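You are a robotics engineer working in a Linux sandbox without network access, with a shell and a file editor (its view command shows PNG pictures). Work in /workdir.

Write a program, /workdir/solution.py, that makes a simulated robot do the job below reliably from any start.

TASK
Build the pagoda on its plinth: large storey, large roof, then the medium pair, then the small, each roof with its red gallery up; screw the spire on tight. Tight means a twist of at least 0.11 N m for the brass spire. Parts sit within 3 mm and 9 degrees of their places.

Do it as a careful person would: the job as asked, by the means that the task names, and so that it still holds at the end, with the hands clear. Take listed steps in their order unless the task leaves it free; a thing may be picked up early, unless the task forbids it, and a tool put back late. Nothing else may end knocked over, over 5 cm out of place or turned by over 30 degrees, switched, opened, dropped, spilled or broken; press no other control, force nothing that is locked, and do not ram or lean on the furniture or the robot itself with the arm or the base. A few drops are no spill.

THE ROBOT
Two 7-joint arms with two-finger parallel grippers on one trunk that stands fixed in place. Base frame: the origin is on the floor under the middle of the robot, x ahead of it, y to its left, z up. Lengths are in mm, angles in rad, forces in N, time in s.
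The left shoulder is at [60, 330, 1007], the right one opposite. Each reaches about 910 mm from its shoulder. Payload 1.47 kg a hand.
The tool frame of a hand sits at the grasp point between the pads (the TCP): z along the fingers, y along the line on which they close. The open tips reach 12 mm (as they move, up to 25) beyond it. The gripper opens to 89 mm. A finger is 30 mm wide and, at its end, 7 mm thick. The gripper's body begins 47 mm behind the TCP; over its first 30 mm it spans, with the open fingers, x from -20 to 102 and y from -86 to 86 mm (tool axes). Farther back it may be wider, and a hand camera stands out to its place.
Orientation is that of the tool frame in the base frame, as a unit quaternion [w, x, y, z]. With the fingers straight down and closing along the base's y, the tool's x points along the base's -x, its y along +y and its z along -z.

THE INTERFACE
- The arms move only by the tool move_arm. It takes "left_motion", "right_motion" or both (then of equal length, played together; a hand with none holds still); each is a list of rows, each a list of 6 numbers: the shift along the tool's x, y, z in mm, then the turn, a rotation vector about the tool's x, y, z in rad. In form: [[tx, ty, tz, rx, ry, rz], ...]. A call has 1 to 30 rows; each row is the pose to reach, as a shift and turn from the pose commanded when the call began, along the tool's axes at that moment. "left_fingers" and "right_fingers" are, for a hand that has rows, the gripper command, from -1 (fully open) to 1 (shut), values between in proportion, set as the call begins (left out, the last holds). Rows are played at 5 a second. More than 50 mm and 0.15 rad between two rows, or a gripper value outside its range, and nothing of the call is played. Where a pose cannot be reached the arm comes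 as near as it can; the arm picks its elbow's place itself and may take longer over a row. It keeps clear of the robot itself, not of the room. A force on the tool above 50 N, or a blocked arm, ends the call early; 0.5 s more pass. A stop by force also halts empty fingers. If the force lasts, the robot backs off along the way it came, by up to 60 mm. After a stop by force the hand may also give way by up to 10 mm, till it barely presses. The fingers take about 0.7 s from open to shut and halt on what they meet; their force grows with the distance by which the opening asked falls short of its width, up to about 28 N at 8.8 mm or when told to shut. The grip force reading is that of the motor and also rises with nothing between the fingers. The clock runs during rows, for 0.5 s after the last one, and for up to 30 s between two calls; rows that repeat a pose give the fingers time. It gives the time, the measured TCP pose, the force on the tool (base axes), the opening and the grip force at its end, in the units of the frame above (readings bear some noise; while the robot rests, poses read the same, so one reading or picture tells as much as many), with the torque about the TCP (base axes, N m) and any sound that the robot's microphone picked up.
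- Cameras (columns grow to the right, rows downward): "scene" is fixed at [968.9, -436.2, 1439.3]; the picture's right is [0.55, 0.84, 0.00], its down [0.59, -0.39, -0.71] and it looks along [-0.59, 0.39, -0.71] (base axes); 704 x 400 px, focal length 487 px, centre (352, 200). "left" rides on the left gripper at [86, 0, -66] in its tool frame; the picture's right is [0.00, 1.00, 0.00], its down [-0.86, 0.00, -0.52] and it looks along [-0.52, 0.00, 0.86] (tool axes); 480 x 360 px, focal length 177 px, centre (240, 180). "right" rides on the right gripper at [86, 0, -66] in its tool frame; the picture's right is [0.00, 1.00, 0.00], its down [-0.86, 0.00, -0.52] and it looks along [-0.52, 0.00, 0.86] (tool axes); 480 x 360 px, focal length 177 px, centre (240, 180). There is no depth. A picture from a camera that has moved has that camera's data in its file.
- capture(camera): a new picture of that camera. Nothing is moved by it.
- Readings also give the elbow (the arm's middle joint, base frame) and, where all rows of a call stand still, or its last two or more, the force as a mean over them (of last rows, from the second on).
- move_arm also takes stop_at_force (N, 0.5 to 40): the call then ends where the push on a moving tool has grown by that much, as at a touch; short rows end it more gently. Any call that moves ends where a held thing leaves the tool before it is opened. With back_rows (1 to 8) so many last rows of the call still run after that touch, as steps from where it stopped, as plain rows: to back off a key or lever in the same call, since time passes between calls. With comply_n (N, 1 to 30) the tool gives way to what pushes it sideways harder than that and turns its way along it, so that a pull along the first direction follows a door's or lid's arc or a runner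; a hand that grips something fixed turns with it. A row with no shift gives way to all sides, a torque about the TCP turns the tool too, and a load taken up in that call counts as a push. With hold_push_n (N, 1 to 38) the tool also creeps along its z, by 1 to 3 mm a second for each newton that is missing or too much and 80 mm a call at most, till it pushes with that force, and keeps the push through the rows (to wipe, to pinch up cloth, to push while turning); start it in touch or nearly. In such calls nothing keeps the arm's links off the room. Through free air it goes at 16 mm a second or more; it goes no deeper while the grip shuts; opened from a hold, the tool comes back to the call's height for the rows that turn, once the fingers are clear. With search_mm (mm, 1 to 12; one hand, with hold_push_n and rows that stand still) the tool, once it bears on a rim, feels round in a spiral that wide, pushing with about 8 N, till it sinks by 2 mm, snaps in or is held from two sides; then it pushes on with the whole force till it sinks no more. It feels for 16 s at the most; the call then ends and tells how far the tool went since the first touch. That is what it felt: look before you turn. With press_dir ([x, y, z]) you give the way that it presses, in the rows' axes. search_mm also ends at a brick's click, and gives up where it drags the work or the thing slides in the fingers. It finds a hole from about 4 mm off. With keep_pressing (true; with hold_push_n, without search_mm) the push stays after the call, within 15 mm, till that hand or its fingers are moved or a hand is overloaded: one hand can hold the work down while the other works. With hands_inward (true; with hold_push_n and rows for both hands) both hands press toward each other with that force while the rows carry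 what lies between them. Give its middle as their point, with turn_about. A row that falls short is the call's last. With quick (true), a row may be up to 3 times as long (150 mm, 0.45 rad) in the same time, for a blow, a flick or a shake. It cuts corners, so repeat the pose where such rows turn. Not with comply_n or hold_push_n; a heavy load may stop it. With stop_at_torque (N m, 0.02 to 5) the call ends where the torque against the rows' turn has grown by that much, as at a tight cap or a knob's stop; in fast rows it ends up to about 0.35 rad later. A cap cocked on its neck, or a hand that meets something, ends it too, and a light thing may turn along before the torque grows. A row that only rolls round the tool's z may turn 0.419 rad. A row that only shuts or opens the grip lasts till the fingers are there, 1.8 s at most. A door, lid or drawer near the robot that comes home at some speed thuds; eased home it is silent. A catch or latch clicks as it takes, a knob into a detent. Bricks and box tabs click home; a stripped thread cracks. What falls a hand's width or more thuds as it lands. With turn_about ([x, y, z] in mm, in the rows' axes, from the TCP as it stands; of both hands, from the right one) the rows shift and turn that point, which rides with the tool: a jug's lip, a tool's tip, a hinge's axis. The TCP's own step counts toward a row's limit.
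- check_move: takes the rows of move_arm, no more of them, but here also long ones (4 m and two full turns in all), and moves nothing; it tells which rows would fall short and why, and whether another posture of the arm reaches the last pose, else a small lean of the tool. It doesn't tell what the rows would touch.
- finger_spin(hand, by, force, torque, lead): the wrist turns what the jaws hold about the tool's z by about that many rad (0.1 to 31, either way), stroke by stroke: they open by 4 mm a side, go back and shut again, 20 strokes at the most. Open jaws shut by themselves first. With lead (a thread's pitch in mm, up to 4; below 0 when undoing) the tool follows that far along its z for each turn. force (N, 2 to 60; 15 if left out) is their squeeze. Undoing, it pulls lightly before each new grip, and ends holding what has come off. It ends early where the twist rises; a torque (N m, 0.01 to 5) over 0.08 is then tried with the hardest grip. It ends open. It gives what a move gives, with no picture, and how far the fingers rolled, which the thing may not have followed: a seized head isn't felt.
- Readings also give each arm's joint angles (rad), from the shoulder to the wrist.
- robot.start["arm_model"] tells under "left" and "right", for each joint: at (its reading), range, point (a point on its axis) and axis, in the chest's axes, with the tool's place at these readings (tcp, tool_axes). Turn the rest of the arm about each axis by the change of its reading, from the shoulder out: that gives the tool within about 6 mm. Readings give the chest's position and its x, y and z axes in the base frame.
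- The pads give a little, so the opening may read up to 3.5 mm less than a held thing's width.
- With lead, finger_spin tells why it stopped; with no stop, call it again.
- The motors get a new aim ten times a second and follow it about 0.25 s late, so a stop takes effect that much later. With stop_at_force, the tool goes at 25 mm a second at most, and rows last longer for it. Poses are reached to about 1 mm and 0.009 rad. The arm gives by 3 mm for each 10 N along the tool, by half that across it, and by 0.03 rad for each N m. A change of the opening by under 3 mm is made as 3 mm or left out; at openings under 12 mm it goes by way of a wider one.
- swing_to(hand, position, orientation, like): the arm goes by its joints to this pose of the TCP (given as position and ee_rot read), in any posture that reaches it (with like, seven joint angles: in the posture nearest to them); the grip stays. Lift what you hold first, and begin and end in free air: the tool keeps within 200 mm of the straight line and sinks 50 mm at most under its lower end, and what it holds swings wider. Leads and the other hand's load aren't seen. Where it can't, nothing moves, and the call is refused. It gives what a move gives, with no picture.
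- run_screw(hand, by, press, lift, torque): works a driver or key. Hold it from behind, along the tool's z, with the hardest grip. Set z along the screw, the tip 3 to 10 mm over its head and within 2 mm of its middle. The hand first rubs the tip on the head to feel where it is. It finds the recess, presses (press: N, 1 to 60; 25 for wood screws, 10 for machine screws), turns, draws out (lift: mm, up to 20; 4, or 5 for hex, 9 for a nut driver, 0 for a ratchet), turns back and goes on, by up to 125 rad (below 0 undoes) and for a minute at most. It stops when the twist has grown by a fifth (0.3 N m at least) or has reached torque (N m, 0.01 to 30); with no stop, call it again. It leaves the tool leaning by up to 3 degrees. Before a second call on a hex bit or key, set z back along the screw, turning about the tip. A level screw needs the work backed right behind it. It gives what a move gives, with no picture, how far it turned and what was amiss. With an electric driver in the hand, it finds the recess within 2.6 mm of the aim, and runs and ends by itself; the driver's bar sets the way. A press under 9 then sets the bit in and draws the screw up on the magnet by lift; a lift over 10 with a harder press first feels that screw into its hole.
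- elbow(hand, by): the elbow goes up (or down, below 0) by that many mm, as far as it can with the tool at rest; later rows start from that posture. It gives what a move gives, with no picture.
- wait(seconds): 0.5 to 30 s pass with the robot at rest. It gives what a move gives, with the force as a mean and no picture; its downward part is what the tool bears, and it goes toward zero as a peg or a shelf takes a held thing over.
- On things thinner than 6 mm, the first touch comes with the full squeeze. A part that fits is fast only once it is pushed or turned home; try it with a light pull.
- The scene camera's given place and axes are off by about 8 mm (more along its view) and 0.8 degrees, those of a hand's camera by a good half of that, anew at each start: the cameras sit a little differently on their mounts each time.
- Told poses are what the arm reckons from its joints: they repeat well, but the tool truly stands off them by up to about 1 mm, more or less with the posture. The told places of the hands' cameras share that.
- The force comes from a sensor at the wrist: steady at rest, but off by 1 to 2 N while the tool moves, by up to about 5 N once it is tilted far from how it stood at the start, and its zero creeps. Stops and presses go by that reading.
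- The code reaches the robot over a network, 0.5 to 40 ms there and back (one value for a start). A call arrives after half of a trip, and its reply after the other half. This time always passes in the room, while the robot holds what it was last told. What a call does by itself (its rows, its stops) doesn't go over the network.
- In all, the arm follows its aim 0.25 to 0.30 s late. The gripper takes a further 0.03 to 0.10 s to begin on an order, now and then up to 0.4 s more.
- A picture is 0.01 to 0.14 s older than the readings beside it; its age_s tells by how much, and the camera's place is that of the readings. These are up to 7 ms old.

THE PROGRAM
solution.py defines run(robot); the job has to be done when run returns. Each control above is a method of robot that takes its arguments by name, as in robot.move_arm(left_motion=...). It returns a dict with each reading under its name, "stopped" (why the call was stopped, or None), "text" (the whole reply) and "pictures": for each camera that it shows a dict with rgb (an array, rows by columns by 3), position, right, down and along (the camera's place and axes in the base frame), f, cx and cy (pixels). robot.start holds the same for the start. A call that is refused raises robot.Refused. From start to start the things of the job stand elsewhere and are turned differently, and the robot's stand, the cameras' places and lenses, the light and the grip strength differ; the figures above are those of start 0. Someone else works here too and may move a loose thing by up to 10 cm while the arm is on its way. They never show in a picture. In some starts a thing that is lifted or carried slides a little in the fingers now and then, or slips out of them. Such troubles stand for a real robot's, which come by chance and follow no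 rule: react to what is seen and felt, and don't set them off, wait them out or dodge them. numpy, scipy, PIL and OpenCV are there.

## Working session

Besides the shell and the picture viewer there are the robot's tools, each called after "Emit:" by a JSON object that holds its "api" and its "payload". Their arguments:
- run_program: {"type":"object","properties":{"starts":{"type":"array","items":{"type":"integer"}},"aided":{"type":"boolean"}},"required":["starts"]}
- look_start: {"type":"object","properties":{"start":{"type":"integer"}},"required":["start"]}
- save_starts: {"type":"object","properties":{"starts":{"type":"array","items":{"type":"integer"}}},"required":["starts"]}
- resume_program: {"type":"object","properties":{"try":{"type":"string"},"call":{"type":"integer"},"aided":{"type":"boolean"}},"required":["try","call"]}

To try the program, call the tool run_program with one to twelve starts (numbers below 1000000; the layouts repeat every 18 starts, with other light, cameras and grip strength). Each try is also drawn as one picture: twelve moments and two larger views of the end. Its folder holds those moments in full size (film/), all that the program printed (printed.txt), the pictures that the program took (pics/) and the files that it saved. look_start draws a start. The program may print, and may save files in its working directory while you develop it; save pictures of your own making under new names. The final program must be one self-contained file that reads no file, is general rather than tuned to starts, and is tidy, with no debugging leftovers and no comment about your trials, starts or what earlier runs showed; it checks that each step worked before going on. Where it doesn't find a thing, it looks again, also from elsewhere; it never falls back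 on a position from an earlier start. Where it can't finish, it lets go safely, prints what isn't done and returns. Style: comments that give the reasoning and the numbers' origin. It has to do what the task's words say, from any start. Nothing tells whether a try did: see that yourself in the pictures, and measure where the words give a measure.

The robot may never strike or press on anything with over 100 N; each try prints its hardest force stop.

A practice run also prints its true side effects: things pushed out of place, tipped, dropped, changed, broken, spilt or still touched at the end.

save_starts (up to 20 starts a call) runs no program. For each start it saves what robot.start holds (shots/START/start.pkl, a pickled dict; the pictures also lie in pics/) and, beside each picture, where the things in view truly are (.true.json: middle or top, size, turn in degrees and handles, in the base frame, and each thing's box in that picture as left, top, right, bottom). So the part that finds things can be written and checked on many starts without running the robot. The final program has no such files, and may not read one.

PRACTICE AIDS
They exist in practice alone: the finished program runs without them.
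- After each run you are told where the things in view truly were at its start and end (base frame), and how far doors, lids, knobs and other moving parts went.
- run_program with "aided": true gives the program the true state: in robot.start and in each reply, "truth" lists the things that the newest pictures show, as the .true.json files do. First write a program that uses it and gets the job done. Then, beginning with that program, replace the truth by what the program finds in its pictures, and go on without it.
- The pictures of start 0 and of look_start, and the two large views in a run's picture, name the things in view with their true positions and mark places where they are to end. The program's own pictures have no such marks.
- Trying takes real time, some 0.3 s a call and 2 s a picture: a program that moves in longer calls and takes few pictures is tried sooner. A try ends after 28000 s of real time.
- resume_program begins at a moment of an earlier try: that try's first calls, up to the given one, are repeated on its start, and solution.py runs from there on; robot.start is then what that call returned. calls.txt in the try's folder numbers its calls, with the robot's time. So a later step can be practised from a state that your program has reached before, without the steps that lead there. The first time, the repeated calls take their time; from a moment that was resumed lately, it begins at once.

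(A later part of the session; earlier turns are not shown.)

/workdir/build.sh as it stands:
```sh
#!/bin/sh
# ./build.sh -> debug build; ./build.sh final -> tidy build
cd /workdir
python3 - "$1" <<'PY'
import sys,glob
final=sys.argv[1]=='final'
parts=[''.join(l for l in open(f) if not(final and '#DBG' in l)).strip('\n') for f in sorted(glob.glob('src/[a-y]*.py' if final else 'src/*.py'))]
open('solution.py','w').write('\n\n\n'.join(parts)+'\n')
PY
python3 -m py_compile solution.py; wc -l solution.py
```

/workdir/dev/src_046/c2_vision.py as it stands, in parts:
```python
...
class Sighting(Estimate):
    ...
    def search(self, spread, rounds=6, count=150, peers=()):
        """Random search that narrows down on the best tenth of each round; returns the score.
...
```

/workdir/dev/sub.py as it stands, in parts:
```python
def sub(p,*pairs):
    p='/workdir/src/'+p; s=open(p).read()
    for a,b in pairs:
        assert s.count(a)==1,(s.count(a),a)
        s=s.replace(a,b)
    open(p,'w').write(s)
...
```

```bash
cd /workdir && cat src/d_plan.py
```

```text
# ---- Planning. The arms keep clear of the robot only, so the room and the things are checked here.

FINGER_BALLS, HAND_BALLS = 12, 24  # where the fingers' balls end, and the hand's


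def gaps(centres, radii, boxes):
    """Distance of each ball from the nearest of the boxes (pose, half sizes); below 0 inside."""
    gap = np.full(centres.shape[:-1], 1e3)
    for pose, half in boxes:
        outside = np.abs((centres - pose[:3, 3]) @ pose[:3, :3]) - half
        gap = np.minimum(gap, norm(outside.clip(0)) + np.minimum(outside.max(-1), 0))
    return gap - radii


def furniture(corner):
    """Boxes round what stands right of the table, as measured from its corner in pictures."""
    pillar_and_wall = (115, -262, 1000), (48, 200, 1000)
    shelf = (620, -225, 460), (400, 200, 460)
    radio = (620, -310, 650), (400, 200, 650)
    return [(frame(np.r_[corner, 0] + middle), half)
            for middle, half in (pillar_and_wall, shelf, radio)]


class Planner:
    """Chooses the arm, its posture and one of several routes for the tool."""

    def __init__(self, arms):
        self.arms = arms
        self.active = arms[0]
        self.room, self.bumps, self.loose, self.pagoda = [], [], [], []
        self.variety = 0  # after a mishap, chance helps to choose another route

    def other(self, arm):
        return next(one for one in self.arms if one is not arm)

    def strains(self, arm, joints, opening, at_pagoda=False):
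        """For each margin and posture: 0 with room to spare, 1 or more if it is ruled out."""
        centres, radii = arm.spheres(joints, opening)
        links = slice(HAND_BALLS, None)
        things = gaps(centres, radii, self.loose + self.pagoda)
        near = gaps(centres, radii, self.loose) if at_pagoda else things
        other = self.other(arm)
        balls, sizes = other.spheres(other.joints[None], other.opening)
        body = slice(FINGER_BALLS, None)
        apart = norm(centres[:, body, None] - balls[0, body]) - radii[body, None] - sizes[body]
        heights = centres[..., 2] - radii - TABLE_Z
        off_mast, off_own, off_other = (norm((centres - axis)[..., :2]) - radii
                                        for axis in (0, arm.shoulder, other.shoulder))
        # Value, least allowed, comfortable. The arm's model errs by 6 mm and the corner by 5;
        # fingers and hand may go closer, as their last 100 mm are corrected by sight.
        margins = (
            (gaps(centres, radii, self.room + self.bumps).min(1), 10, 60),
            (near[:, :FINGER_BALLS].min(1), 0.5, 6),
            (near[:, FINGER_BALLS:HAND_BALLS].min(1), 3, 15),
            (things[:, links].min(1), 20, 60),
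            (heights[:, body].min(1), 2, 8),
            (heights[:, links].min(1), 60, 120),
            (apart.min((1, 2)), 20, 60),
            (np.minimum(joints - arm.limits[:, 0], arm.limits[:, 1] - joints).min(1), 0.08, 0.35),
            (joints[:, 3], 0.52, 1.0),  # a nearly straight elbow can't follow rows
            # With the upper arm upright and a quarter turned, the elbow may veer either way.
            (np.hypot(joints[:, 1], np.cos(joints[:, 2])), 0.3, 0.5),
            # The robot refuses a swing, or picks a posture of its own, if the one asked for lies
            # near its mast or a shoulder's axis, folds the elbow fully or points the fingers up.
            (off_mast.min(1), 55, 100),
            (off_own[:, :HAND_BALLS + 1].min(1), 90, 120),
            (off_other.min(1), 125, 160),
            (-joints[:, 3], -2.8, -2.6),
            (centres[:, HAND_BALLS - 1, 2] - centres[:, HAND_BALLS - 4, 2], -30, 0))
        return np.array([(fine - value) / (fine - least) for value, least, fine in margins]).clip(0)

    def rate(self, arm, routes, index, joints, opening, pagoda_from):
        """The cost of playing, from each posture, the route that the index names for it.

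        The tightest route allowed costs 4, which is the scale for all other costs. From the leg
        pagoda_from on, the hand is meant to touch the pagoda.
        """
        costs, alive = np.full(len(index), math.inf), np.arange(len(index))
        worst = travel = np.zeros(len(index))
        for leg in range(routes.shape[1] - 1):
            ways = np.array([between(route[leg], route[leg + 1]) for route in routes])
            steps = 1 + int(max(norm(ways[:, :3]).max() / 25, norm(ways[:, 3:]).max() / 0.15))
            for share in np.arange(min(leg, 1), steps + 1) / steps:
                goals = np.array([route[leg] @ frame(way[:3] * share, way[3:] * share)
                                  for route, way in zip(routes, ways)])[index[alive]]
                before = joints
                for _ in range(3):
                    joints, error = arm.step_toward(joints, goals)
                change = np.abs(joints - before).max(1)
                strains = self.strains(arm, joints, opening, leg >= pagoda_from)
                worst = np.maximum(worst, strains.max(0))
                # Drop what is ruled out, misses its goal by 3 mm or whips a joint round.
                keep = (worst < 1) & (error < 0.003) & (change < 0.45)
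                if not keep.any():
                    return costs
                alive, joints, worst, travel = (
                    values[keep] for values in (alive, joints, worst, travel + change))
        costs[alive] = 4 * worst ** 2 + 0.1 * travel
        return costs

    def rate_swings(self, arm, paths):
        """The costs of the empty hand's paths, each through four postures; over 100: blocked."""
        joints = np.linspace(paths[:, :-1], paths[:, 1:], 14, axis=2).reshape(-1, 7)
        strains = self.strains(arm, joints, arm.opening).T.reshape(len(paths), 3 * 14, -1)
        heights = arm.forward(joints)[0][:, 2, 3].reshape(len(paths), -1)
        ends = heights[0, [0, -1]]
        floor = min(*ends, TABLE_Z + POST_TOP + 45) - 10
        ceiling = max(ends) + 250  # no picture tells what is overhead
        allowed = np.maximum(1, strains[:, :1] + 0.03)  # a cramped start may get no worse
        excess = ((strains - allowed).clip(0).sum((1, 2))
                  + np.abs(heights - heights.clip(floor, ceiling)).sum(1) / 50)
        tightness = strains[:, 3:].max((1, 2)) ** 2 - strains[:, -1].max(1) ** 2
        return np.where(excess > 0, 100 + excess, 4 * tightness)

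    def swing_path(self, arm, goal):
        """Postures that lead to the goal, and the cost; the inner two are found by random search."""
        straight = path = np.linspace(arm.joints, goal, 4)
        least = self.rate_swings(arm, path[None])[0]
        for spread in (0.2, 0.5, 0.4, 0.3, 0.3, 0.2, 0.2, 0.15, 0.1, 0.1):
            if least < 0.5:  # about two thirds of each margin are left
                break
            paths = np.tile(path, (24, 1, 1))
            # Bend some of the joints only, the two postures mostly alike.
            bends = RANDOM.normal(RANDOM.normal(0, spread, (24, 1, 7)), spread / 2, (24, 2, 7))
            paths[:, 1:3] += bends * RANDOM.integers(2, size=(24, 1, 7))
            costs = self.rate_swings(arm, paths) + norm(paths - straight).max(1) / 2
            if costs.min() < least:
                path, least = paths[costs.argmin()], costs.min()
        return path[::3] if path is straight else path, least if least < 100 else math.inf

    def swing(self, arm, path):
        """Follow a path in steps of 0.5 rad, too short for the arm to stray from it."""
        stops = [path[0]]
        for goal in path[1:]:
            length = np.abs((goal - stops[-1]) * [1, 1, 1, 1, 1, 1, 0.3]).max()  # a roll is harmless
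            stops += list(np.linspace(stops[-1], goal, 2 + int(length / 0.5))[1:])
        try:
            for before, stop in zip(stops, stops[1:]):
                if arm.swing(stop):  # something unforeseen: keep away from this place from now on
                    log('TROUBLE bump')  #DBG
                    self.bumps.append((arm.pose @ frame(-60 * Z), (1, 1, 1)))
                    arm.swing(before)
                    return False
                if np.abs(arm.joints - stop).max() > 0.5:  # another posture: the path is void
                    return False
        except Trouble:
            log('refused', arm.side, before, stop)  #DBG
            return False
        return True

    def edge_away(self, arm):
        """A hand may start a finger's width from the pillar: leave such a place slowly, by feel."""
        goals = np.array([shifted(arm.pose, (x, y, 0))
                          for x, y in itertools.product((0, -50, 50), repeat=2)])
        joints = np.tile(arm.joints, (len(goals), 1))
        for _ in range(3):
            joints, _ = arm.step_toward(joints, goals)
        strains = self.strains(arm, joints, arm.opening).max(0)
        log('  edge', arm.side, strains)  #DBG
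        if strains[0] > 0.3:
            arm.move(goals[strains.argmin()], step=5, stop_at_force=6)

    def options(self, arm, routes, penalties, opening, pagoda_from=math.inf):
        """The arm's six best choices as (cost, arm, route's number, first posture)."""
        routes = np.array(routes)
        each = np.clip(20 * len(routes), 400, 15000) // len(routes)  # postures to try
        index = np.repeat(np.arange(len(routes)), each)
        joints = arm.postures(routes[index, 0])
        penalties = penalties + RANDOM.uniform(0, 0.4 * self.variety, len(routes))
        extra = penalties[index] + 0.06 * norm(joints - arm.joints)
        costs = self.rate(arm, routes, index, joints, opening, pagoda_from) + extra
        fourth = np.sort(costs.reshape(-1, each))[index, 3]  # for variety: three to a route
        best = [k for k in np.argsort(costs) if costs[k] < fourth[k]][:24]
        if not best:
            return []
        # A swing ends some 0.03 rad off, and on some routes the elbow drifts far from such a
        # start. So the best are played eight times more, and each failure adds about 1.
        index, joints, extra = index[best], joints[best], extra[best]
        again = np.repeat(np.arange(len(best)), 8)
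        costs = self.rate(arm, routes[index], again, RANDOM.normal(joints[again], 0.03),
                          opening, pagoda_from)
        costs = np.minimum(costs, 12).reshape(-1, 8).mean(1) + extra
        return [(costs[k], arm, index[k], joints[k]) for k in np.argsort(costs)[:6]]

    def cheapest(self, options):
        """The least cost, the swing included, with that option's number and the swing's path."""
        best = math.inf, None, None
        for number in np.argsort([option[0] for option in options]):
            cost, arm, _, joints = options[number]
            if cost + 0.5 < best[0]:  # a smaller gain isn't worth the search
                path, extra = self.swing_path(arm, joints)
                if cost + extra < best[0]:
                    best = cost + extra, number, path
        return best

    def take(self, options):
        """Swing to the cheapest option that works; returns the arm and the route's number."""
        while True:
            least, number, path = self.cheapest(options)
            if number is None:
                raise NoWay("no arm has a clear way")
            log('  plan', options[number][1].side, options[number][2], round(options[number][0], 2), options[number][3].round(2), round(least - options[number][0], 2))  #DBG
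            _, arm, choice, _ = options.pop(number)
            if self.swing(arm, path):
                return arm, choice

    def park(self, arm):
        """Fold the arm in front of its shoulder, 40 degrees outward if there is room for that."""
        outward, options = np.sign(arm.shoulder[1]), []
        for bearing in range(-40, 61, 20):
            place = frame(arm.shoulder, outward * bearing * DEG * Z) @ frame([250, 0, 70])
            routes = [[place @ tool(heading * DEG, 0)] * 2 for heading in range(0, 360, 60)]
            options += self.options(arm, routes, abs(bearing - 40) / 25, arm.opening)[:3]
        self.take(options)

    def retire(self, arm):
        """Take the open hand away from the work and, if there is a way, park it."""
        arm.withdraw()
        with contextlib.suppress(NoWay):
            self.park(arm)

    def begin(self, routes, penalties, opening, pagoda_from=math.inf, handicaps=(0, 0)):
        """Bring the best arm to the start of the best route; returns both."""
        def choices(arm):
            costs = np.add(penalties, handicaps[self.arms.index(arm)])
            return self.options(arm, routes, costs, opening, pagoda_from)

        options = choices(self.active)
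        if not options or options[0][0] > 3:  # cramped: see whether the other arm does better
            self.park(self.active)
            options = [option for arm in self.arms for option in choices(arm)]
        self.active, choice = self.take(options)
        return self.active, choice
```

```bash
cd /workdir && python3 - <<'PY'
import sys; sys.path.insert(0,'dev')
from sub import sub
sub('src/d_plan.py',
 ('"""Postures that lead to the goal, and the cost; the inner two are found by random search."""','"""Postures that lead to the goal, and the cost; random search finds the inner two."""'),
 ('''            length = np.abs((goal - stops[-1]) * [1, 1, 1, 1, 1, 1, 0.3]).max()  # a roll is harmless
''','''            length = np.abs((goal - stops[-1]) * [1, 1, 1, 1, 1, 1, 0.3]).max()  # rolls count less
'''))
PY
cat dev/sub.py; ./build.sh && awk 'length>100 && !/#DBG/ {print FILENAME": "FNR": "length}' src/[a-y]*.py; cat dev/t22.py; cat src/z_dbg.py
```

```text
def sub(p,*pairs):
    p='/workdir/src/'+p; s=open(p).read()
    for a,b in pairs:
        assert s.count(a)==1,(s.count(a),a)
        s=s.replace(a,b)
    open(p,'w').write(s)
def cut(p,a,b,new):
    p='/workdir/src/'+p; s=open(p).read(); i=s.index(a); j=s.index(b,i+1) if b else len(s)
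    open(p,'w').write(s[:i]+new+s[j:])
2174 solution.py
src/d_plan.py: 117: 101
src/d_plan.py: 136: 101
"""survey moves offline, all saved starts"""
import sys; sys.path.insert(0,'/workdir/dev')
import data; from data import *
from t3 import *
last=[]; data.log=lambda *a: last.append(a)
def move(s,*goals,**k):
    q=s.joints[None]; p=s.pose
    for g in goals:
        w=between(p,g)
        for f in np.linspace(0,1,12)[1:]:
            for _ in range(3): q,e=s.step_toward(q,(p@frame(w[:3]*f,w[3:]*f))[None])
        p=g
    s.swing(q[0])
Arm.move=move; Bench.look=lambda *a: None
def bench(n):
    s,T=start(n); b=Bench(Fake(s)); b.corner=np.array(CORN[n%18])+(0,7)
    for t in (b.pagoda,*b.loose): place(t,T)
    b.mark_obstacles(); return b
if __name__=='__main__':
  for n in eval(sys.argv[1]):
    b=bench(n); pl=b.planner; out=[]; t0=time.time()
    def do(name,f):
        try: r=f(); out.append('%s %s%.1f+%.1f'%(name,last[-1][1][0],last[-1][3],last[-1][5])); return r
        except Trouble: out.append(name+' NONE    ')
    pl.edge_away(b.arms[1]); out.append('%.1f>%.1f'%(last[-1][2][0],last[-1][2].min()))
    for a in b.arms:
        do('p',lambda: pl.park(pl.other(a))); pl.active=a; do('o',lambda: b.overlook(b.pagoda.middle,a))
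    if len(sys.argv)>2:
      for p in list(b.loose):
        e=do('|',lambda: Delivery(b,p))
        if e: e.arm.move(*e.route,e.route[-2])
        if p is b.spire: p.pose=b.pagoda.pose@frame(178*Z); p.on_post=True; e and e.arm.move(e.route[-1]@frame(-70*Z))
        else: b.add_to_pagoda(p)
      e=do('| S',lambda: Screwing(b))
      if e: e.arm.move(*e.route[:3]); R=routes_to_eaves(b.pagoda); do('H',lambda: pl.take(pl.options(e.helper,R,0,FULL_OPENING,1)))
    print('%2d'%n,*out,'%.0fs'%(time.time()-t0),flush=True)


import pickle, time, base64, traceback
np.set_printoptions(precision=2, suppress=True, linewidth=250)
LOG, NOTES, STATES, SWINGS = [], [], {}, []
RESUME = None
INJECT = {}
def inject(e):
    q = INJECT.get(e.part.name)
    if not q or isinstance(e, Relay): return
    mode, arm, p = q.pop(0), e.arm, e.part; log('INJECT', mode)
    if mode == 'tip':
        lean = math.asin(-(e.grasp[:3, :3].T @ Z)[0]); ang = (100 if p.kind == 'roof' else 85) * DEG
        pose = arm.pose @ turn(np.sign(lean + 1e-3) * ang * Y)
        arm.move(pose); low = apply(arm.pose @ p.pose, p.shape.edges[:, :3])[:, 2].min()
        arm.move(shifted(arm.pose, (TABLE_Z + 25 - low) * Z), step=15, stop_at_force=8)
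        arm.set_fingers(88); arm.move(pose)
    elif mode == 'mid':
        arm.move(shifted(arm.pose, -100 * Z) @ turn(0.3 * Y)); arm.set_fingers(88)
    else:
        arm.move(arm.pose @ turn(0.3 * Y)); arm.set_fingers(88)
    arm.set_fingers(0)
    raise Trouble('injected ' + mode)
def log(*a):
    line = ' '.join(str(v) for v in a)
    LOG.append('%3d %4.0f ' % (Spy.calls, Spy.t) + line)
    if any(k in line for k in ('TROUBLE bump', 'RELAY', 'refused', 'FLIP', 'STEADY False', 'ASTRAY')): print(LOG[-1][:110])
class Spy:
    calls, t, T, born, J = 0, 0, {}, time.time(), {}
    def __init__(s, r):
        s.r, s.start, s.Refused, s.pics = r, dict(r.start), r.Refused, []
        Spy.T.update({t['name']: t for t in r.start.get('truth') or []})
    def __getattr__(s, n):
        def f(**kw):
            if Spy.calls > 1000 or time.time() - Spy.born > 6000: raise RuntimeError('DBG cap')
            if n == 'swing_to':
                was = Spy.J.get(kw['hand'] + '_joint angles', s.start[kw['hand'] + '_joint angles']); oth = 'left' if kw['hand'] == 'right' else 'right'
                SWINGS.append([kw['hand'], was, kw['like'], None, Spy.J.get(oth + '_joint angles', s.start[oth + '_joint angles'])])
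            o = getattr(s.r, n)(**kw); Spy.J.update({k: v for k, v in o.items() if 'joint' in k})
            if n == 'swing_to':
                SWINGS[-1][3] = got = o[kw['hand'] + '_joint angles']
                if np.abs(np.subtract(got, kw['like'])).max() > 0.3: log('ASTRAY', np.array(kw['like']), np.array(got))
            Spy.calls += 1; Spy.t = o.get('t', Spy.t)
            Spy.T.update({t['name']: t for t in o.get('truth') or []})
            if n != 'capture':
                x = [l for l in o['text'].split('\n') if l and not l.startswith(('left_', 'right_', 't:', 'chest', 'left joints', 'right joints')) and 'mean' not in l and 'as much as was asked' not in l]
                if x: log('     >', n, ' | '.join(x)[:260])
            return o
        return f
_run, _survey = run, Bench.survey
def run(robot):
    spy = Spy(robot)
    if RESUME:
        states = pickle.loads(base64.b64decode(RESUME)); o = robot.wait(seconds=0.5)
        Spy.state = min(states, key=lambda s: np.abs(np.r_[s['joints'][0], s['joints'][1]] - np.r_[o['left_joint angles'], o['right_joint angles']]).sum())
        spy.start.update(o); spy.start['arm_model'] = Spy.state['model']; Spy.calls = Spy.state['call'] + 1
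    try: _run(spy)
    except Exception: log('CRASH', traceback.format_exc()); print(traceback.format_exc()[-600:])
    open('log.txt', 'w').write('\n'.join(LOG) + '\n')
    pickle.dump(SWINGS, open('swings.pkl', 'wb')); pickle.dump(NOTES, open('notes.pkl', 'wb')); pickle.dump(STATES, open('states.pkl', 'wb')); print('calls', Spy.calls, 't', Spy.t, 'cpu', round(time.process_time()), 'real', round(time.time() - Spy.born))
def save(b):
    L = lambda a: None if a is None else np.array(a).tolist()
    STATES[Spy.calls] = dict(call=Spy.calls, model=b.robot.start['arm_model'], joints=[L(a.joints) for a in b.arms], mounts={k: L(m.pose) for k, m in b.mounts.items()}, calibrated=[a.side for a in b.calibrated], active=b.planner.active.side, corner=L(b.corner), things={t.name: (L(t.pose), t.on_post, t.tumbled) for t in (b.pagoda, *b.loose)})
    log('  state', Spy.calls)
def load(b):
    if not RESUME: return
    s = Spy.state; corner = np.array(s['corner'])
    b.corner = corner
    for k, m in s['mounts'].items(): b.mounts[k].pose = np.array(m)
    b.calibrated = {a for a in b.arms if a.side in s['calibrated']}; b.planner.active = next(a for a in b.arms if a.side == s['active'])
    for t in (b.pagoda, *b.loose):
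        if t.name in s['things']:
            p, t.on_post, t.tumbled = s['things'][t.name]; t.set(None if p is None else np.array(p), ON_TABLE); t.standoff = 4 * t.on_post
        else: b.add_to_pagoda(t)
    b.survey = b.first_look = lambda: None
def note(job, sightings):
    for g in sightings:
        v = g.view
        if not hasattr(v, 'rec'):
            v.rec = dict(rgb=v.rgb.astype(np.uint8), f=v.f, centre=v.centre, told=v.told, hand=v.hand, cover=v.cover, cam=[k for k, m in job.mounts.items() if m is v.mount][0])
    NOTES.append([dict(view=g.view.rec, mount=g.view.mount.pose, name=g.thing.name, held=bool(g.thing.holder), pose=g.pose, prior=g.pose if g.thing.pose is None else g.thing.pose, quality=g.quality, showing=g.showing, call=Spy.calls, height=job.pagoda.height, truth=dict(Spy.T), others=[(t.name, t.pose, bool(t.holder)) for t in job.things]) for g in sightings])
def report(job, thing, sightings):
    name = {'plinth': 'pagoda plinth', 'spire': 'brass spire'}.get(thing.name) or thing.name.replace(' ', ' pagoda ')
    pose = sightings[-1].view.hand @ thing.pose if thing.holder else thing.pose
    c = apply(pose, (92.5 if thing is job.pagoda else thing.height / 2) * Z); t = Spy.T.get(name); sp = Spy.T.get('brass spire')
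    p = NOTES[-1][0]['prior']
    log('  saw', thing.name, np.array([s.quality for s in sightings]), 'res', np.array([s.miss(thing.pose) for s in sightings]), 'moved', (thing.pose - p)[:3, 3].round(1), (Rotation.from_matrix(thing.pose[:3, :3] @ p[:3, :3].T).as_rotvec() / DEG).round(1), *(('err', (c - t['centre']).round(1)) if t else ()), *(('TRUE yaw', t['yaw'], 'spire', sp['yaw'], sp['centre']) if t and sp and job.spire.on_post else ()))Traceback (most recent call last):
  File "<stdin>", line 3, in <module>
  File "/workdir/dev/sub.py", line 2, in sub
    p='/workdir/src/'+p; s=open(p).read()
                           ~~~~^^^
FileNotFoundError: [Errno 2] No such file or directory: '/workdir/src/src/d_plan.py'
```

```bash
cd /workdir && cat src/a_base.py src/b_arm.py src/i_job.py src/h_screw.py
```

```text
"""Build the pagoda on its plinth and screw the spire on.

Models of the parts are fitted to the cameras' pictures. A planner picks the arm, the grasp and a
route that clears the room. Each part is carried low, aimed at the post by sight, lowered by feel
and then looked at. One hand steadies the pagoda while the other turns the spire till the wrist
reads a twist well over the one asked for. After a mishap the table is searched anew.

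Lengths are in mm, angles in rad, forces in N, twists in N m; poses are 4 x 4 matrices.
"""
import collections
import contextlib
import itertools
import math

import cv2
import numpy as np
from scipy.linalg import block_diag
from scipy.optimize import linear_sum_assignment
from scipy.spatial.transform import Rotation

TABLE_Z = 760.0  # the table's top, over the floor
POST_TOP = 185.0  # the tip of the stud on the plinth's post, over the table
X, Y, Z = np.eye(3)
DEG = math.pi / 180
RANDOM = np.random.default_rng(0)


def frame(position=(0, 0, 0), rotvec=(0, 0, 0)):
    """The pose at this position, turned by this rotation vector."""
    pose = np.eye(4)
    pose[:3, :3] = cv2.Rodrigues(np.asarray(rotvec, float))[0]
    pose[:3, 3] = position
    return pose


def turn(rotvec):
    return frame(rotvec=rotvec)


def shifted(pose, by):
    """The pose, moved along the base axes."""
    return frame(by) @ pose


def apply(pose, points):
    return np.asarray(points, float) @ pose[:3, :3].T + pose[:3, 3]


def between(a, b):
    """Shift and rotation vector that lead from pose a to pose b, in a's axes."""
    step = np.linalg.inv(a) @ b
    return np.r_[step[:3, 3], Rotation.from_matrix(step[:3, :3]).as_rotvec()]


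def norm(v):
    return np.linalg.norm(v, axis=-1)


def tool(heading, tilt):
    """Fingers down, then tilted to point along the heading; the camera trails."""
    return turn(heading * Z) @ turn((math.pi - tilt) * Y)


def tip_reach(opening):
    """How far the finger tips reach beyond the TCP: 12 to 25 mm, as they swing on 55 mm links."""
    return math.sqrt(55 ** 2 - (opening / 2 - 8.7) ** 2) - 29.9


class Trouble(Exception):
    """A step did not work out."""


class NoWay(Trouble):
    """The planner has found no route."""


class Lost(Trouble):
    """A thing is not where it should be."""

    def __init__(self, thing):
        super().__init__(f"the {thing.name} is not where it should be")


# ---- The arms

FULL_OPENING = 88.7  # what the open gripper reads


class Arm:
    """One arm: its readings, its kinematics and its moves."""

    def __init__(self, robot, side, readings):
        self.robot, self.side, self.readings = robot, side, readings
        model = robot.start["arm_model"][side]
        self.zero, self.limits, self.points, self.axes = (
            np.array(model[key], float) for key in ("at", "range", "point", "axis"))
        self.axes /= norm(self.axes)[:, None]
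        self.tcp = frame(model["tcp"], Rotation.from_matrix(
            np.transpose(model["tool_axes"])).as_rotvec())
        self.chest = frame(robot.start["chest position"])
        self.shoulder = apply(self.chest, self.points[0])
        self.way_out = []  # poses that lead from the work back into free air

    def read(self, name):
        return np.array(self.readings[f"{self.side}_{name}"], float)

    @property
    def pose(self):
        rotation = Rotation.from_quat(np.roll(self.read("ee_rot"), -1))
        return frame(self.read("position"), rotation.as_rotvec())

    @property
    def joints(self):
        return self.read("joint angles")

    @property
    def opening(self):
        return float(self.read("width"))

    @property
    def load(self):
        """The force along the tool's axes, and the twist against a roll about its z."""
        axes = self.pose[:3, :3]
        return np.r_[self.read("contact_force") @ axes, -self.read("torque") @ axes[:, 2]]

    def call(self, control, **arguments):
        """Use one of the robot's controls; returns why it stopped early, or None."""
        try:
            reply = getattr(self.robot, control)(**arguments)
        except self.robot.Refused as refusal:
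            raise Trouble(f"the robot refused a move ({refusal})") from refusal
        self.readings.update(reply)
        return reply["stopped"]

    def forward(self, joints):
        """Tool poses, joint places and joint axes for many postures at once."""
        pose = np.tile(self.chest, (len(joints), 1, 1))
        places, axes = [], []
        for point, axis, angle in zip(self.points, self.axes, (joints - self.zero).T):
            places.append(pose[:, :3, :3] @ point + pose[:, :3, 3])
            axes.append(pose[:, :3, :3] @ axis)
            step = np.tile(np.eye(4), (len(joints), 1, 1))
            step[:, :3, :3] = Rotation.from_rotvec(angle[:, None] * axis).as_matrix()
            step[:, :3, 3] = point - step[:, :3, :3] @ point
            pose = pose @ step
        return pose @ self.tcp, np.stack(places, 1), np.stack(axes, 1)

    def step_toward(self, joints, goals):
        """The least joint motion toward the goals, which is how the arm plays rows."""
        pose, places, axes = self.forward(joints)
        twist = goals[:, :3, :3] @ pose[:, :3, :3].transpose(0, 2, 1)
        error = np.c_[(goals - pose)[:, :3, 3] / 1000,
                      Rotation.from_matrix(twist).as_rotvec()]
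        lever = (pose[:, None, :3, 3] - places) / 1000
        columns = np.concatenate([np.cross(axes, lever), axes], 2)
        # Damping, and steps of 0.5 rad at most, keep this steady near singular postures.
        gram = columns.transpose(0, 2, 1) @ columns + 1e-4 * np.eye(6)
        change = (columns @ np.linalg.solve(gram, error[..., None]))[..., 0]
        change /= np.maximum(1, np.abs(change).max(1, keepdims=True) / 0.5)
        return joints + change, norm(error)

    def postures(self, goals):
        """For each goal one elbow-up posture, from a random lean of the upper arm."""
        count = len(goals)
        sign = self.axes[0, 2]
        away = goals[:, :3, 3] - 200 * goals[:, :3, 2] - self.shoulder
        bearing = np.arctan2(away[:, 1], away[:, 0])
        joints = np.tile([0, 0, 0, 1.7, 0, 1.0, 0], (count, 1))  # elbow and wrist half bent
        joints[:, 1] = RANDOM.uniform(-1.0, 1.0, count)
        joints[:, 2] = RANDOM.uniform(-1.8, 1.8, count)
        joints[:, 0] = sign * bearing - joints[:, 2]
        joints[:, 4] = RANDOM.uniform(-3, 3, count) * (1 + goals[:, 2, 2])  # for a level hand
        pose, _, axes = self.forward(joints)
        joints[:, 6] = np.arctan2(
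            (np.cross(pose[:, :3, 1], goals[:, :3, 1]) * axes[:, 6]).sum(1),
            (pose[:, :3, 1] * goals[:, :3, 1]).sum(1))
        for _ in range(14):
            joints, _ = self.step_toward(joints, goals)
        return (joints + math.pi) % (2 * math.pi) - math.pi

    def move(self, *goals, step=35.0, rest=0, opening=None, **options):
        """Go straight from goal to goal, step mm a row; returns why it stopped early.

        0.12 rad a row and 24 rows a call stay a fifth under the interface's limits.
        """
        poses, last = [], self.pose
        for goal in goals:
            way = between(last, goal)
            rows = max(1, math.ceil(max(norm(way[:3]) / step, norm(way[3:]) / 0.12)))
            poses += [last @ frame(way[:3] * k / rows, way[3:] * k / rows)
                      for k in range(1, rows + 1)]
            last = goal
        poses += [last] * rest
        if opening is not None:
            options[self.side + "_fingers"] = float(np.clip(1 - 2 * opening / FULL_OPENING, -1, 1))
        for first in range(0, len(poses), 24):
            options[self.side + "_motion"] = [
                between(self.pose, pose).tolist() for pose in poses[first:first + 24]]
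            stopped = self.call("move_arm", **options)
            if stopped:
                return stopped
        return None

    def go(self, *goals, slack=6, **options):
        """A move that nothing should stop, and that errs by slack times the usual at most."""
        stopped = self.move(*goals, **options)
        if stopped:
            raise Trouble(f"a move was {stopped.split(';')[0]}")
        short = between(self.pose, goals[-1])
        if norm(short[:3]) > slack or norm(short[3:]) > 0.01 * slack:
            raise Trouble("a pose is out of reach")

    def withdraw(self):
        if self.way_out:
            self.move(*self.way_out, step=15, rest=1)
        self.way_out = []

    def roll(self, angle, step, shift=(0, 0, 0), **options):
        """Turn about the tool's z, step rad a row, shifting along the tool's axes on the way."""
        count = max(1, math.ceil(abs(angle) / step))
        rows = np.linspace(0, [*shift, 0, 0, angle], count + 1)[1:].tolist()
        return self.call("move_arm", **{self.side + "_motion": rows}, **options)

    def set_fingers(self, opening):
        self.move(self.pose, opening=opening, rest=1)

    def swing(self, joints):
        pose = self.forward(joints[None])[0][0]
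        quaternion = np.roll(Rotation.from_matrix(pose[:3, :3]).as_quat(), 1)
        return self.call("swing_to", hand=self.side, position=pose[:3, 3].tolist(),
                         orientation=quaternion.tolist(), like=joints.tolist())

    def spheres(self, joints, opening):
        """Centres and radii of balls that cover fingers, hand and arm, as pictures show them."""
        pose, places, axes = self.forward(joints)
        pad, tip = opening / 2, tip_reach(opening)
        hand = [(x, side * (pad + 4), tip - back, 5 + back / 8)
                for x in (-10, 0, 10) for side in (-1, 1) for back in (5, 20)]
        for side in (-1, 1):  # the fingers' links and the gripper's body
            hand += [(0, side * (pad + 12), tip - 42, 17),
                     (0, side * (50 + pad / 2), -35 - pad * 0.7, 15), (0, side * 24, -76, 35)]
        hand += [(-44, 0, -99, 27), (93, 0, -78, 19)]  # the box at its back, and the camera
        hand += [(0, 0, z, 50) for z in (-120, -165, -210, -255)]  # the wrist
        hand = np.array(hand, float)
        centres = hand[:, :3] @ pose[:, :3, :3].transpose(0, 2, 1) + pose[:, None, :3, 3]
        elbow, wrist = places[:, 3], places[:, 5]
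        back = axes[:, 4] * np.sign(((elbow - wrist) * axes[:, 4]).sum(1, keepdims=True))
        # Both ends of the forearm are cranked outward, along the axis of the joint there.
        at_elbow, at_wrist = (axes[:, k] * np.sign(self.shoulder[1]) for k in (3, 5))
        arm = [(wrist + along * back + aside * at_wrist, radius) for along, aside, radius in (
            (0, -25, 50), (0, 62, 44), (50, 62, 44), (100, 50, 44), (150, 10, 55), (200, 0, 52))]
        arm += [(wrist + along * back + aside * at_elbow, 55)
                for along, aside in ((250, 20), (295, 35), (295, 85))]
        arm += [(elbow + 75 * at_elbow, 55), (elbow - 10 * at_elbow, 75)]
        balls, radii = zip(*arm)
        return np.concatenate([centres, np.stack(balls, 1)], 1), np.r_[hand[:, 3], radii]

# ---- The job

ATTEMPTS = 6  # at each step


def move_aside(bench, part):
    try:
        planned = Relay(bench, part)
    except NoWay:
        log('RELAY by shove')  #DBG
        planned = Shove(bench, part)
    planned.run()


def attempt(errand, bench, part):
    """Run an errand; if there is no room for it, move the part first."""
    try:
        planned = errand(bench, part)
    except NoWay:
        log('RELAY')  #DBG
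        move_aside(bench, part)
        planned = errand(bench, part)
    planned.run()


def fit(bench, part):
    if part.pose is None:
        raise Lost(part)
    if part.kind == "roof" and part.overturned:
        log('FLIP')  #DBG
        attempt(Flip, bench, part)
        if part.overturned:
            raise Trouble(f"the {part.name} lies upside down")
    if not part.on_post:
        attempt(Delivery, bench, part)
    if part is bench.spire:
        save(bench)  #DBG
        Screwing(bench).run()
    bench.add_to_pagoda(part)


def let_go(bench):
    """Open the working hand, which by now carries nothing, and take it out into free air."""
    arm = bench.planner.active
    arm.set_fingers(max(arm.opening, LOOSE_GRIP))
    arm.withdraw()


def persist(bench, step, *arguments):
    """Do a step; after a mishap get clear, look again and try anew. Returns what went wrong."""
    for mishaps in range(ATTEMPTS):
        try:
            if mishaps:
                bench.planner.variety = mishaps
                let_go(bench)
                bench.take_stock()
            step(*arguments)
            bench.planner.variety = 0
            return None
        except Trouble as trouble:
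            log('TROUBLE', trouble)  #DBG
            print(f"Mishap: {trouble}.")
            last = trouble
    return last


def run(robot):
    bench = Bench(robot)
    load(bench)  #DBG
    bench.first_look()
    trouble = persist(bench, bench.survey)
    for part in list(bench.loose):
        if not trouble:
            log(part.name); save(bench)  #DBG
            trouble = persist(bench, fit, bench, part)
    if trouble:
        print(f"Not done, as {trouble}. Still to be fitted:",
              ", ".join(part.name for part in bench.loose))
        with contextlib.suppress(Trouble):
            let_go(bench)
    else:
        bench.planner.retire(bench.planner.active)
        print("The pagoda is built and its spire is tight.")
# ---- Screwing

FLAT_ANGLE = 36 * DEG  # the cup has ten flats
STROKE = 90 * DEG
FEED = 0.25  # in a stroke, as the pitch is 1 mm
LOOSE_GRIP = 42  # 8 mm clear of the cup on either side

# The side push that is put up with (N), and the twists that count as seated and as tight (N m).
# The free thread takes under 0.03, 0.11 is asked for, and a reading is good to 0.02.
Limits = collections.namedtuple("Limits", "push seated tight")
STEADIED = Limits(1.2, 0.18, 0.2)  # the spire beds in at 0.13; a weak grip slips at 0.25
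UNSTEADIED = Limits(0.4, 0.05, 0.15)  # on its own the plinth tips at 1.4 N and slides at 0.2 N m


def ways_to_spire(spire, bench):
    """In from the side, since high over a far plinth is out of reach; then the strokes."""
    pagoda = bench.pagoda
    base = shifted(pagoda.levelled(pagoda.pose), (pagoda.height + spire.standoff) * Z)
    # The pads put up with a slight lean toward the robot, and each degree adds 5 mm of reach.
    for pose, side, lean in itertools.product(quarter_turns(base, 16), (-1, 1), (0, 2.5, 5)):
        # They take the upper half of the cup, which is 14 mm high.
        grasp = frame(10 * Z, -lean * DEG * pose[1, :3]) @ from_above(spire.grip, -3.5)
        low = pose @ grasp
        beside = low @ frame([side * 70, 0, -2])
        yield grasp, lean, [shifted(beside, 20 * Z), beside, low,
                            low @ turn(-1.15 * STROKE * Z), low, low @ turn(1.3 * STROKE * Z)]


def routes_to_eaves(pagoda):
    """A level hand, its camera down, passes under the turning one to the top roof's eaves."""
    holds = [foot @ frame([-15, 0, pagoda.height - 25]) @ tool(0, 90 * DEG)
             for foot in quarter_turns(pagoda.levelled(pagoda.pose))]
    return [[hold @ frame([-30, 0, -110]), hold @ frame(-60 * Z), hold] for hold in holds]


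class Screwing:
    """Turns the spire down and tight, while the other hand steadies the pagoda if it can."""

    def __init__(self, bench):
        self.bench, self.spire, self.pagoda = bench, bench.spire, bench.pagoda
        planner, routes = bench.planner, routes_to_eaves(bench.pagoda)
        bench.mark_obstacles(but=self.spire)
        planner.retire(planner.active)
        # Each arm is charged what it costs its partner to hold on, and 12 if that can't.
        holds = [planner.cheapest(planner.options(planner.other(arm), routes, 0, FULL_OPENING, 1))
                 for arm in bench.arms]
        handicaps = [min(hold[0], 12) + RANDOM.uniform(0, 3 * planner.variety) for hold in holds]
        planner.active = bench.arms[np.argmin(handicaps)]
        self.arm, self.grasp, self.route = bench.plan(
            self.spire, ways_to_spire, LOOSE_GRIP, pagoda_from=1, handicaps=handicaps)
        self.helper = planner.other(self.arm)
        self.limits, self.zero = UNSTEADIED, None

    def run(self):
        self.reach_in()
        try:
            self.steady()
            self.turn_down()
        finally:
            self.arm.set_fingers(LOOSE_GRIP)
            if self.helper.way_out:
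                self.helper.set_fingers(FULL_OPENING)
            self.bench.planner.retire(self.helper)
        self.arm.withdraw()
        self.check_spire()

    def check_spire(self):
        bench = self.bench
        views = [bench.look(self.arm), bench.look()]
        if not (bench.measure(views[:1], self.pagoda) and bench.check_on_post(views, self.spire)):
            raise Lost(self.spire)

    def reach_in(self):
        arm = self.arm
        arm.go(self.route[0], opening=LOOSE_GRIP, rest=1)
        self.check_spire()
        planned = self.route[2] @ np.linalg.inv(self.grasp)
        moved = (apply(self.pagoda.pose, POST_TOP * Z) - planned[:3, 3]) * (1, 1, 0)
        start, beside, low = (shifted(pose, moved) for pose in self.route[:3])
        arm.way_out = [beside, start]
        arm.go(beside, low, step=5, stop_at_force=4)
        arm.way_out = [low, beside, start]

    def steady(self):
        """Take hold of the top roof, and by it of the square post."""
        helper, planner, routes = self.helper, self.bench.planner, routes_to_eaves(self.pagoda)
        try:
            _, choice = planner.take(planner.options(helper, routes, 0, FULL_OPENING, 1))
        except NoWay:
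            if planner.variety < 3:  # do without only once other routes have been tried
                raise
            log('  STEADY False')  #DBG
            return
        start, before, hold = routes[choice]
        helper.way_out = [before, start]
        helper.go(before, opening=FULL_OPENING, rest=1)
        helper.go(hold, step=5, stop_at_force=4)
        helper.set_fingers(0)
        log('  STEADY', helper.opening, helper.read('contact_force'))  #DBG
        if abs(helper.opening - 68) > 4:  # the small roof's width
            raise Lost(self.pagoda)
        self.limits = STEADIED

    def turn_down(self):
        self.grip()  # the pads feel only the push across them; the first stroke does the other way
        self.arm.set_fingers(LOOSE_GRIP)
        self.roll_back()
        twist = 0
        for _ in range(26):  # the thread has four turns and a half, or 18 strokes
            if twist >= self.limits.seated or self.stroke():
                twist = self.tighten()
                if twist >= self.limits.tight:
                    print(f"The spire has taken a twist of {twist:.2f} N m.")
                    return
        raise Trouble("the spire does not get tight")

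    @property
    def rolled(self):
        """How far the hand has rolled from where the strokes begin."""
        return between(self.route[2], self.arm.pose)[5] + STROKE

    def roll_back(self):
        """Go back by whole flats, so that the pads meet the cup as before, and look."""
        self.arm.roll(-FLAT_ANGLE * round(self.rolled / FLAT_ANGLE - 0.2), 0.4)
        if Spy.T: self.bench.look(self.arm); log('   TRUE', *[Spy.T[k]['yaw'] for k in ('pagoda plinth', 'brass spire') if k in Spy.T])  #DBG
        self.plinth_turn()

    def plinth_turn(self):
        """How far a plinth that isn't steadied has turned along since the last look."""
        if self.limits is STEADIED:
            return 0
        before = self.pagoda.pose
        if not self.bench.measure([self.bench.look(self.arm)], self.pagoda):
            raise Lost(self.pagoda)
        return -between(before, self.pagoda.pose)[5]

    @property
    def load(self):
        return self.arm.load - self.zero

    def ease(self, angle):
        """Roll a little and yield to the side push: 0.15 mm a newton is the arm's own give."""
        self.arm.roll(angle, angle, shift=np.r_[0.2 * self.load[:2], 0])
        self.seq.append(self.load[[0, 1, 3]])  #DBG

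    def grip(self):
        arm = self.arm
        arm.call("wait", seconds=0.5)
        self.zero = arm.load
        arm.set_fingers(0)
        if abs(arm.opening - self.spire.grip) > 1.8:
            raise Lost(self.spire)
        self.seq = [self.load[[0, 1, 3]]]  #DBG
        for _ in range(8):
            if norm(self.load[:2]) > self.limits.push and self.load[3] < self.limits.seated:
                self.ease(0.025)  # without a roll the arm ignores shifts of under 1 mm
        log('    grip', arm.opening, *self.seq)  #DBG

    def stroke(self):
        """A quarter turn, so that grips take turns at centring both ways; True at the seat."""
        arm, limit = self.arm, self.limits.seated
        self.grip()
        seated = self.load[3] >= limit or arm.roll(STROKE, 0.1, FEED * Z, stop_at_torque=limit)
        self.spire.standoff = max(0, self.spire.standoff - FEED)
        log('  stroke', round(self.rolled, 2), self.load, bool(seated))  #DBG
        arm.set_fingers(LOOSE_GRIP)
        if self.rolled > 1.3 * STROKE and not seated:
            self.roll_back()
        return seated

    def tighten(self):
        """Turn on in small steps; returns the twist that two readings at rest have reached.

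        A stop by torque won't do here: the hand runs on and then comes back, undoing it.
        """
        self.roll_back()
        self.grip()
        twists = [0]
        for count in range(1, 31):
            self.ease(0.04)
            twists.append(self.load[3])
            twist = sorted(twists)[-2]
            if twist >= self.limits.tight or count % 6 == 0 and self.plinth_turn() > 5 * DEG:
                break
            if count >= 10 and twist < UNSTEADIED.seated:  # a false alarm: it still runs freely
                break
        log('  tighten', self.arm.opening, np.array(twists), '\n   push', np.array([norm(s[:2]) for s in self.seq]), 'fz', self.load[2])  #DBG
        self.arm.set_fingers(LOOSE_GRIP)
        return twist
```

```bash
cd /workdir && python3 - <<'PY'
import sys; sys.path.insert(0,'dev')
from sub import sub
sub('d_plan.py',
 ('"""Postures that lead to the goal, and the cost; the inner two are found by random search."""','"""Postures that lead to the goal, and the cost; random search finds the inner two."""'),
 ('''.max()  # a roll is harmless
''','''.max()  # rolls are safe
'''))
PY
./build.sh && awk 'length>100 && !/#DBG/ {print FILENAME": "FNR": "length}' src/[a-y]*.py; export OMP_NUM_THREADS=1; (timeout 550 python3 dev/t22.py "range(12,18)" 1 > /tmp/a.txt 2>&1 &  timeout 550 python3 dev/t22.py "range(0,6)" 1 > /tmp/b.txt 2>&1; wait); cat /tmp/a.txt /tmp/b.txt
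```

```text
2174 solution.py
12 0.0>0.0 p r0.1+0.3 o l0.3+0.0 p l0.2+0.3 o r1.4+0.4 | r1.6+0.0 | l0.7+0.0 | l1.3+0.0 | l0.9+0.0 | l4.1+0.0 | l0.9+0.0 | l2.2+0.0 | S l1.3+0.1 H r0.2+0.5 90s
13 0.0>0.0 p r0.1+0.0 o l0.7+0.0 p l0.1+0.0 o r2.2+0.1 | r2.1+0.0 | r1.5+0.0 | l0.9+0.0 | l1.3+0.0 | r5.1+0.2 | l1.3+0.0 | l1.4+0.1 | S l2.0+0.0 H r0.2+0.5 69s
14 0.0>0.0 p r0.1+0.4 o l0.3+0.0 p l0.2+0.1 o r3.6+0.2 | l1.2+0.0 | l0.5+0.0 | l1.0+0.0 | l0.8+0.0 | l1.1+0.0 | l1.9+0.1 | l1.6+0.0 | S l1.3+0.0 H r1.9+0.5 63s
15 0.3>0.0 p r0.1+0.5 o l0.3+0.0 p l0.1+0.0 o r0.8+0.4 | r1.5+0.0 | r1.3+0.0 | r1.5+0.0 | r1.2+0.1 | l3.0+0.0 | l1.0+0.0 | l1.5+0.0 | S r0.9+0.5 H l2.9+0.0 72s
16 1.1>0.1 p r0.1+0.5 o l0.4+0.0 p l0.1+0.0 o r1.1+0.5 | r1.3+0.1 | r1.4+0.0 | l0.9+0.0 | l1.2+0.0 | l1.8+0.0 | l2.0+0.0 | l3.0+0.1 | S r1.2+0.5 H l0.6+0.0 60s
17 1.2>0.0 p r0.1+0.4 o l0.5+0.0 p l0.2+0.0 o r0.8+0.5 | r1.8+0.0 | r0.5+0.0 | l1.0+0.0 | l2.0+0.0 | l2.0+0.2 | l1.5+0.0 | r2.8+0.4 | S r0.9+0.5 H l0.2+0.0 70s
 0 0.1>0.1 p r0.1+0.0 o l1.2+0.0 p l0.1+0.0 o r0.3+0.4 | r1.6+0.0 | r0.8+0.0 | r1.4+0.0 | r3.9+0.3 | r2.1+0.0 | r1.6+0.0 | l1.6+0.0 | S r0.9+0.5 H l0.3+0.0 69s
 1 0.0>0.0 p r0.1+0.0 o l2.1+0.0 p l0.1+0.0 o r0.9+0.0 | r1.4+0.0 | r0.8+0.0 | l1.2+0.0 | r1.0+0.1 | r4.4+0.1 | r1.2+0.0 | r2.0+0.0 | S r3.3+0.2 H l0.2+0.1 69s
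 2 0.0>0.0 p r0.1+0.0 o l1.2+0.0 p l0.1+0.0 o r0.3+0.0 | r1.8+0.0 | r0.8+0.0 | l0.5+0.0 | r2.1+0.4 | r1.6+0.0 | r2.2+0.0 | r1.6+0.2 | S r0.9+0.2 H l0.5+0.0 63s
 3 0.3>0.0 p r0.1+0.5 o l0.7+0.0 p l0.1+0.0 o r0.7+0.4 | r1.4+0.0 | r0.6+0.0 | r1.0+0.0 | r1.7+0.0 | r1.9+0.0 | r1.4+0.0 | l1.3+0.0 | S r0.9+0.5 H l0.3+0.0 49s
 4 0.0>0.0 p r0.1+0.0 o l1.0+0.0 p l0.1+0.0 o r1.1+0.1 | r1.5+0.2 | r0.9+0.0 | l0.9+0.0 | r3.2+0.3 | r3.9+0.5 | r1.5+0.1 | l1.8+0.0 | S r3.0+0.2 H l0.7+0.0 98s
 5 0.0>0.0 p r0.1+0.3 o l0.3+0.0 p l0.2+0.3 o r1.4+0.5 | r1.5+0.0 | r1.7+0.2 | r3.0+0.0 | r0.9+0.1 | r1.0+0.0 | l0.7+0.0 | l3.4+0.1 | S l1.4+0.2 H r0.5+0.6 89s
```

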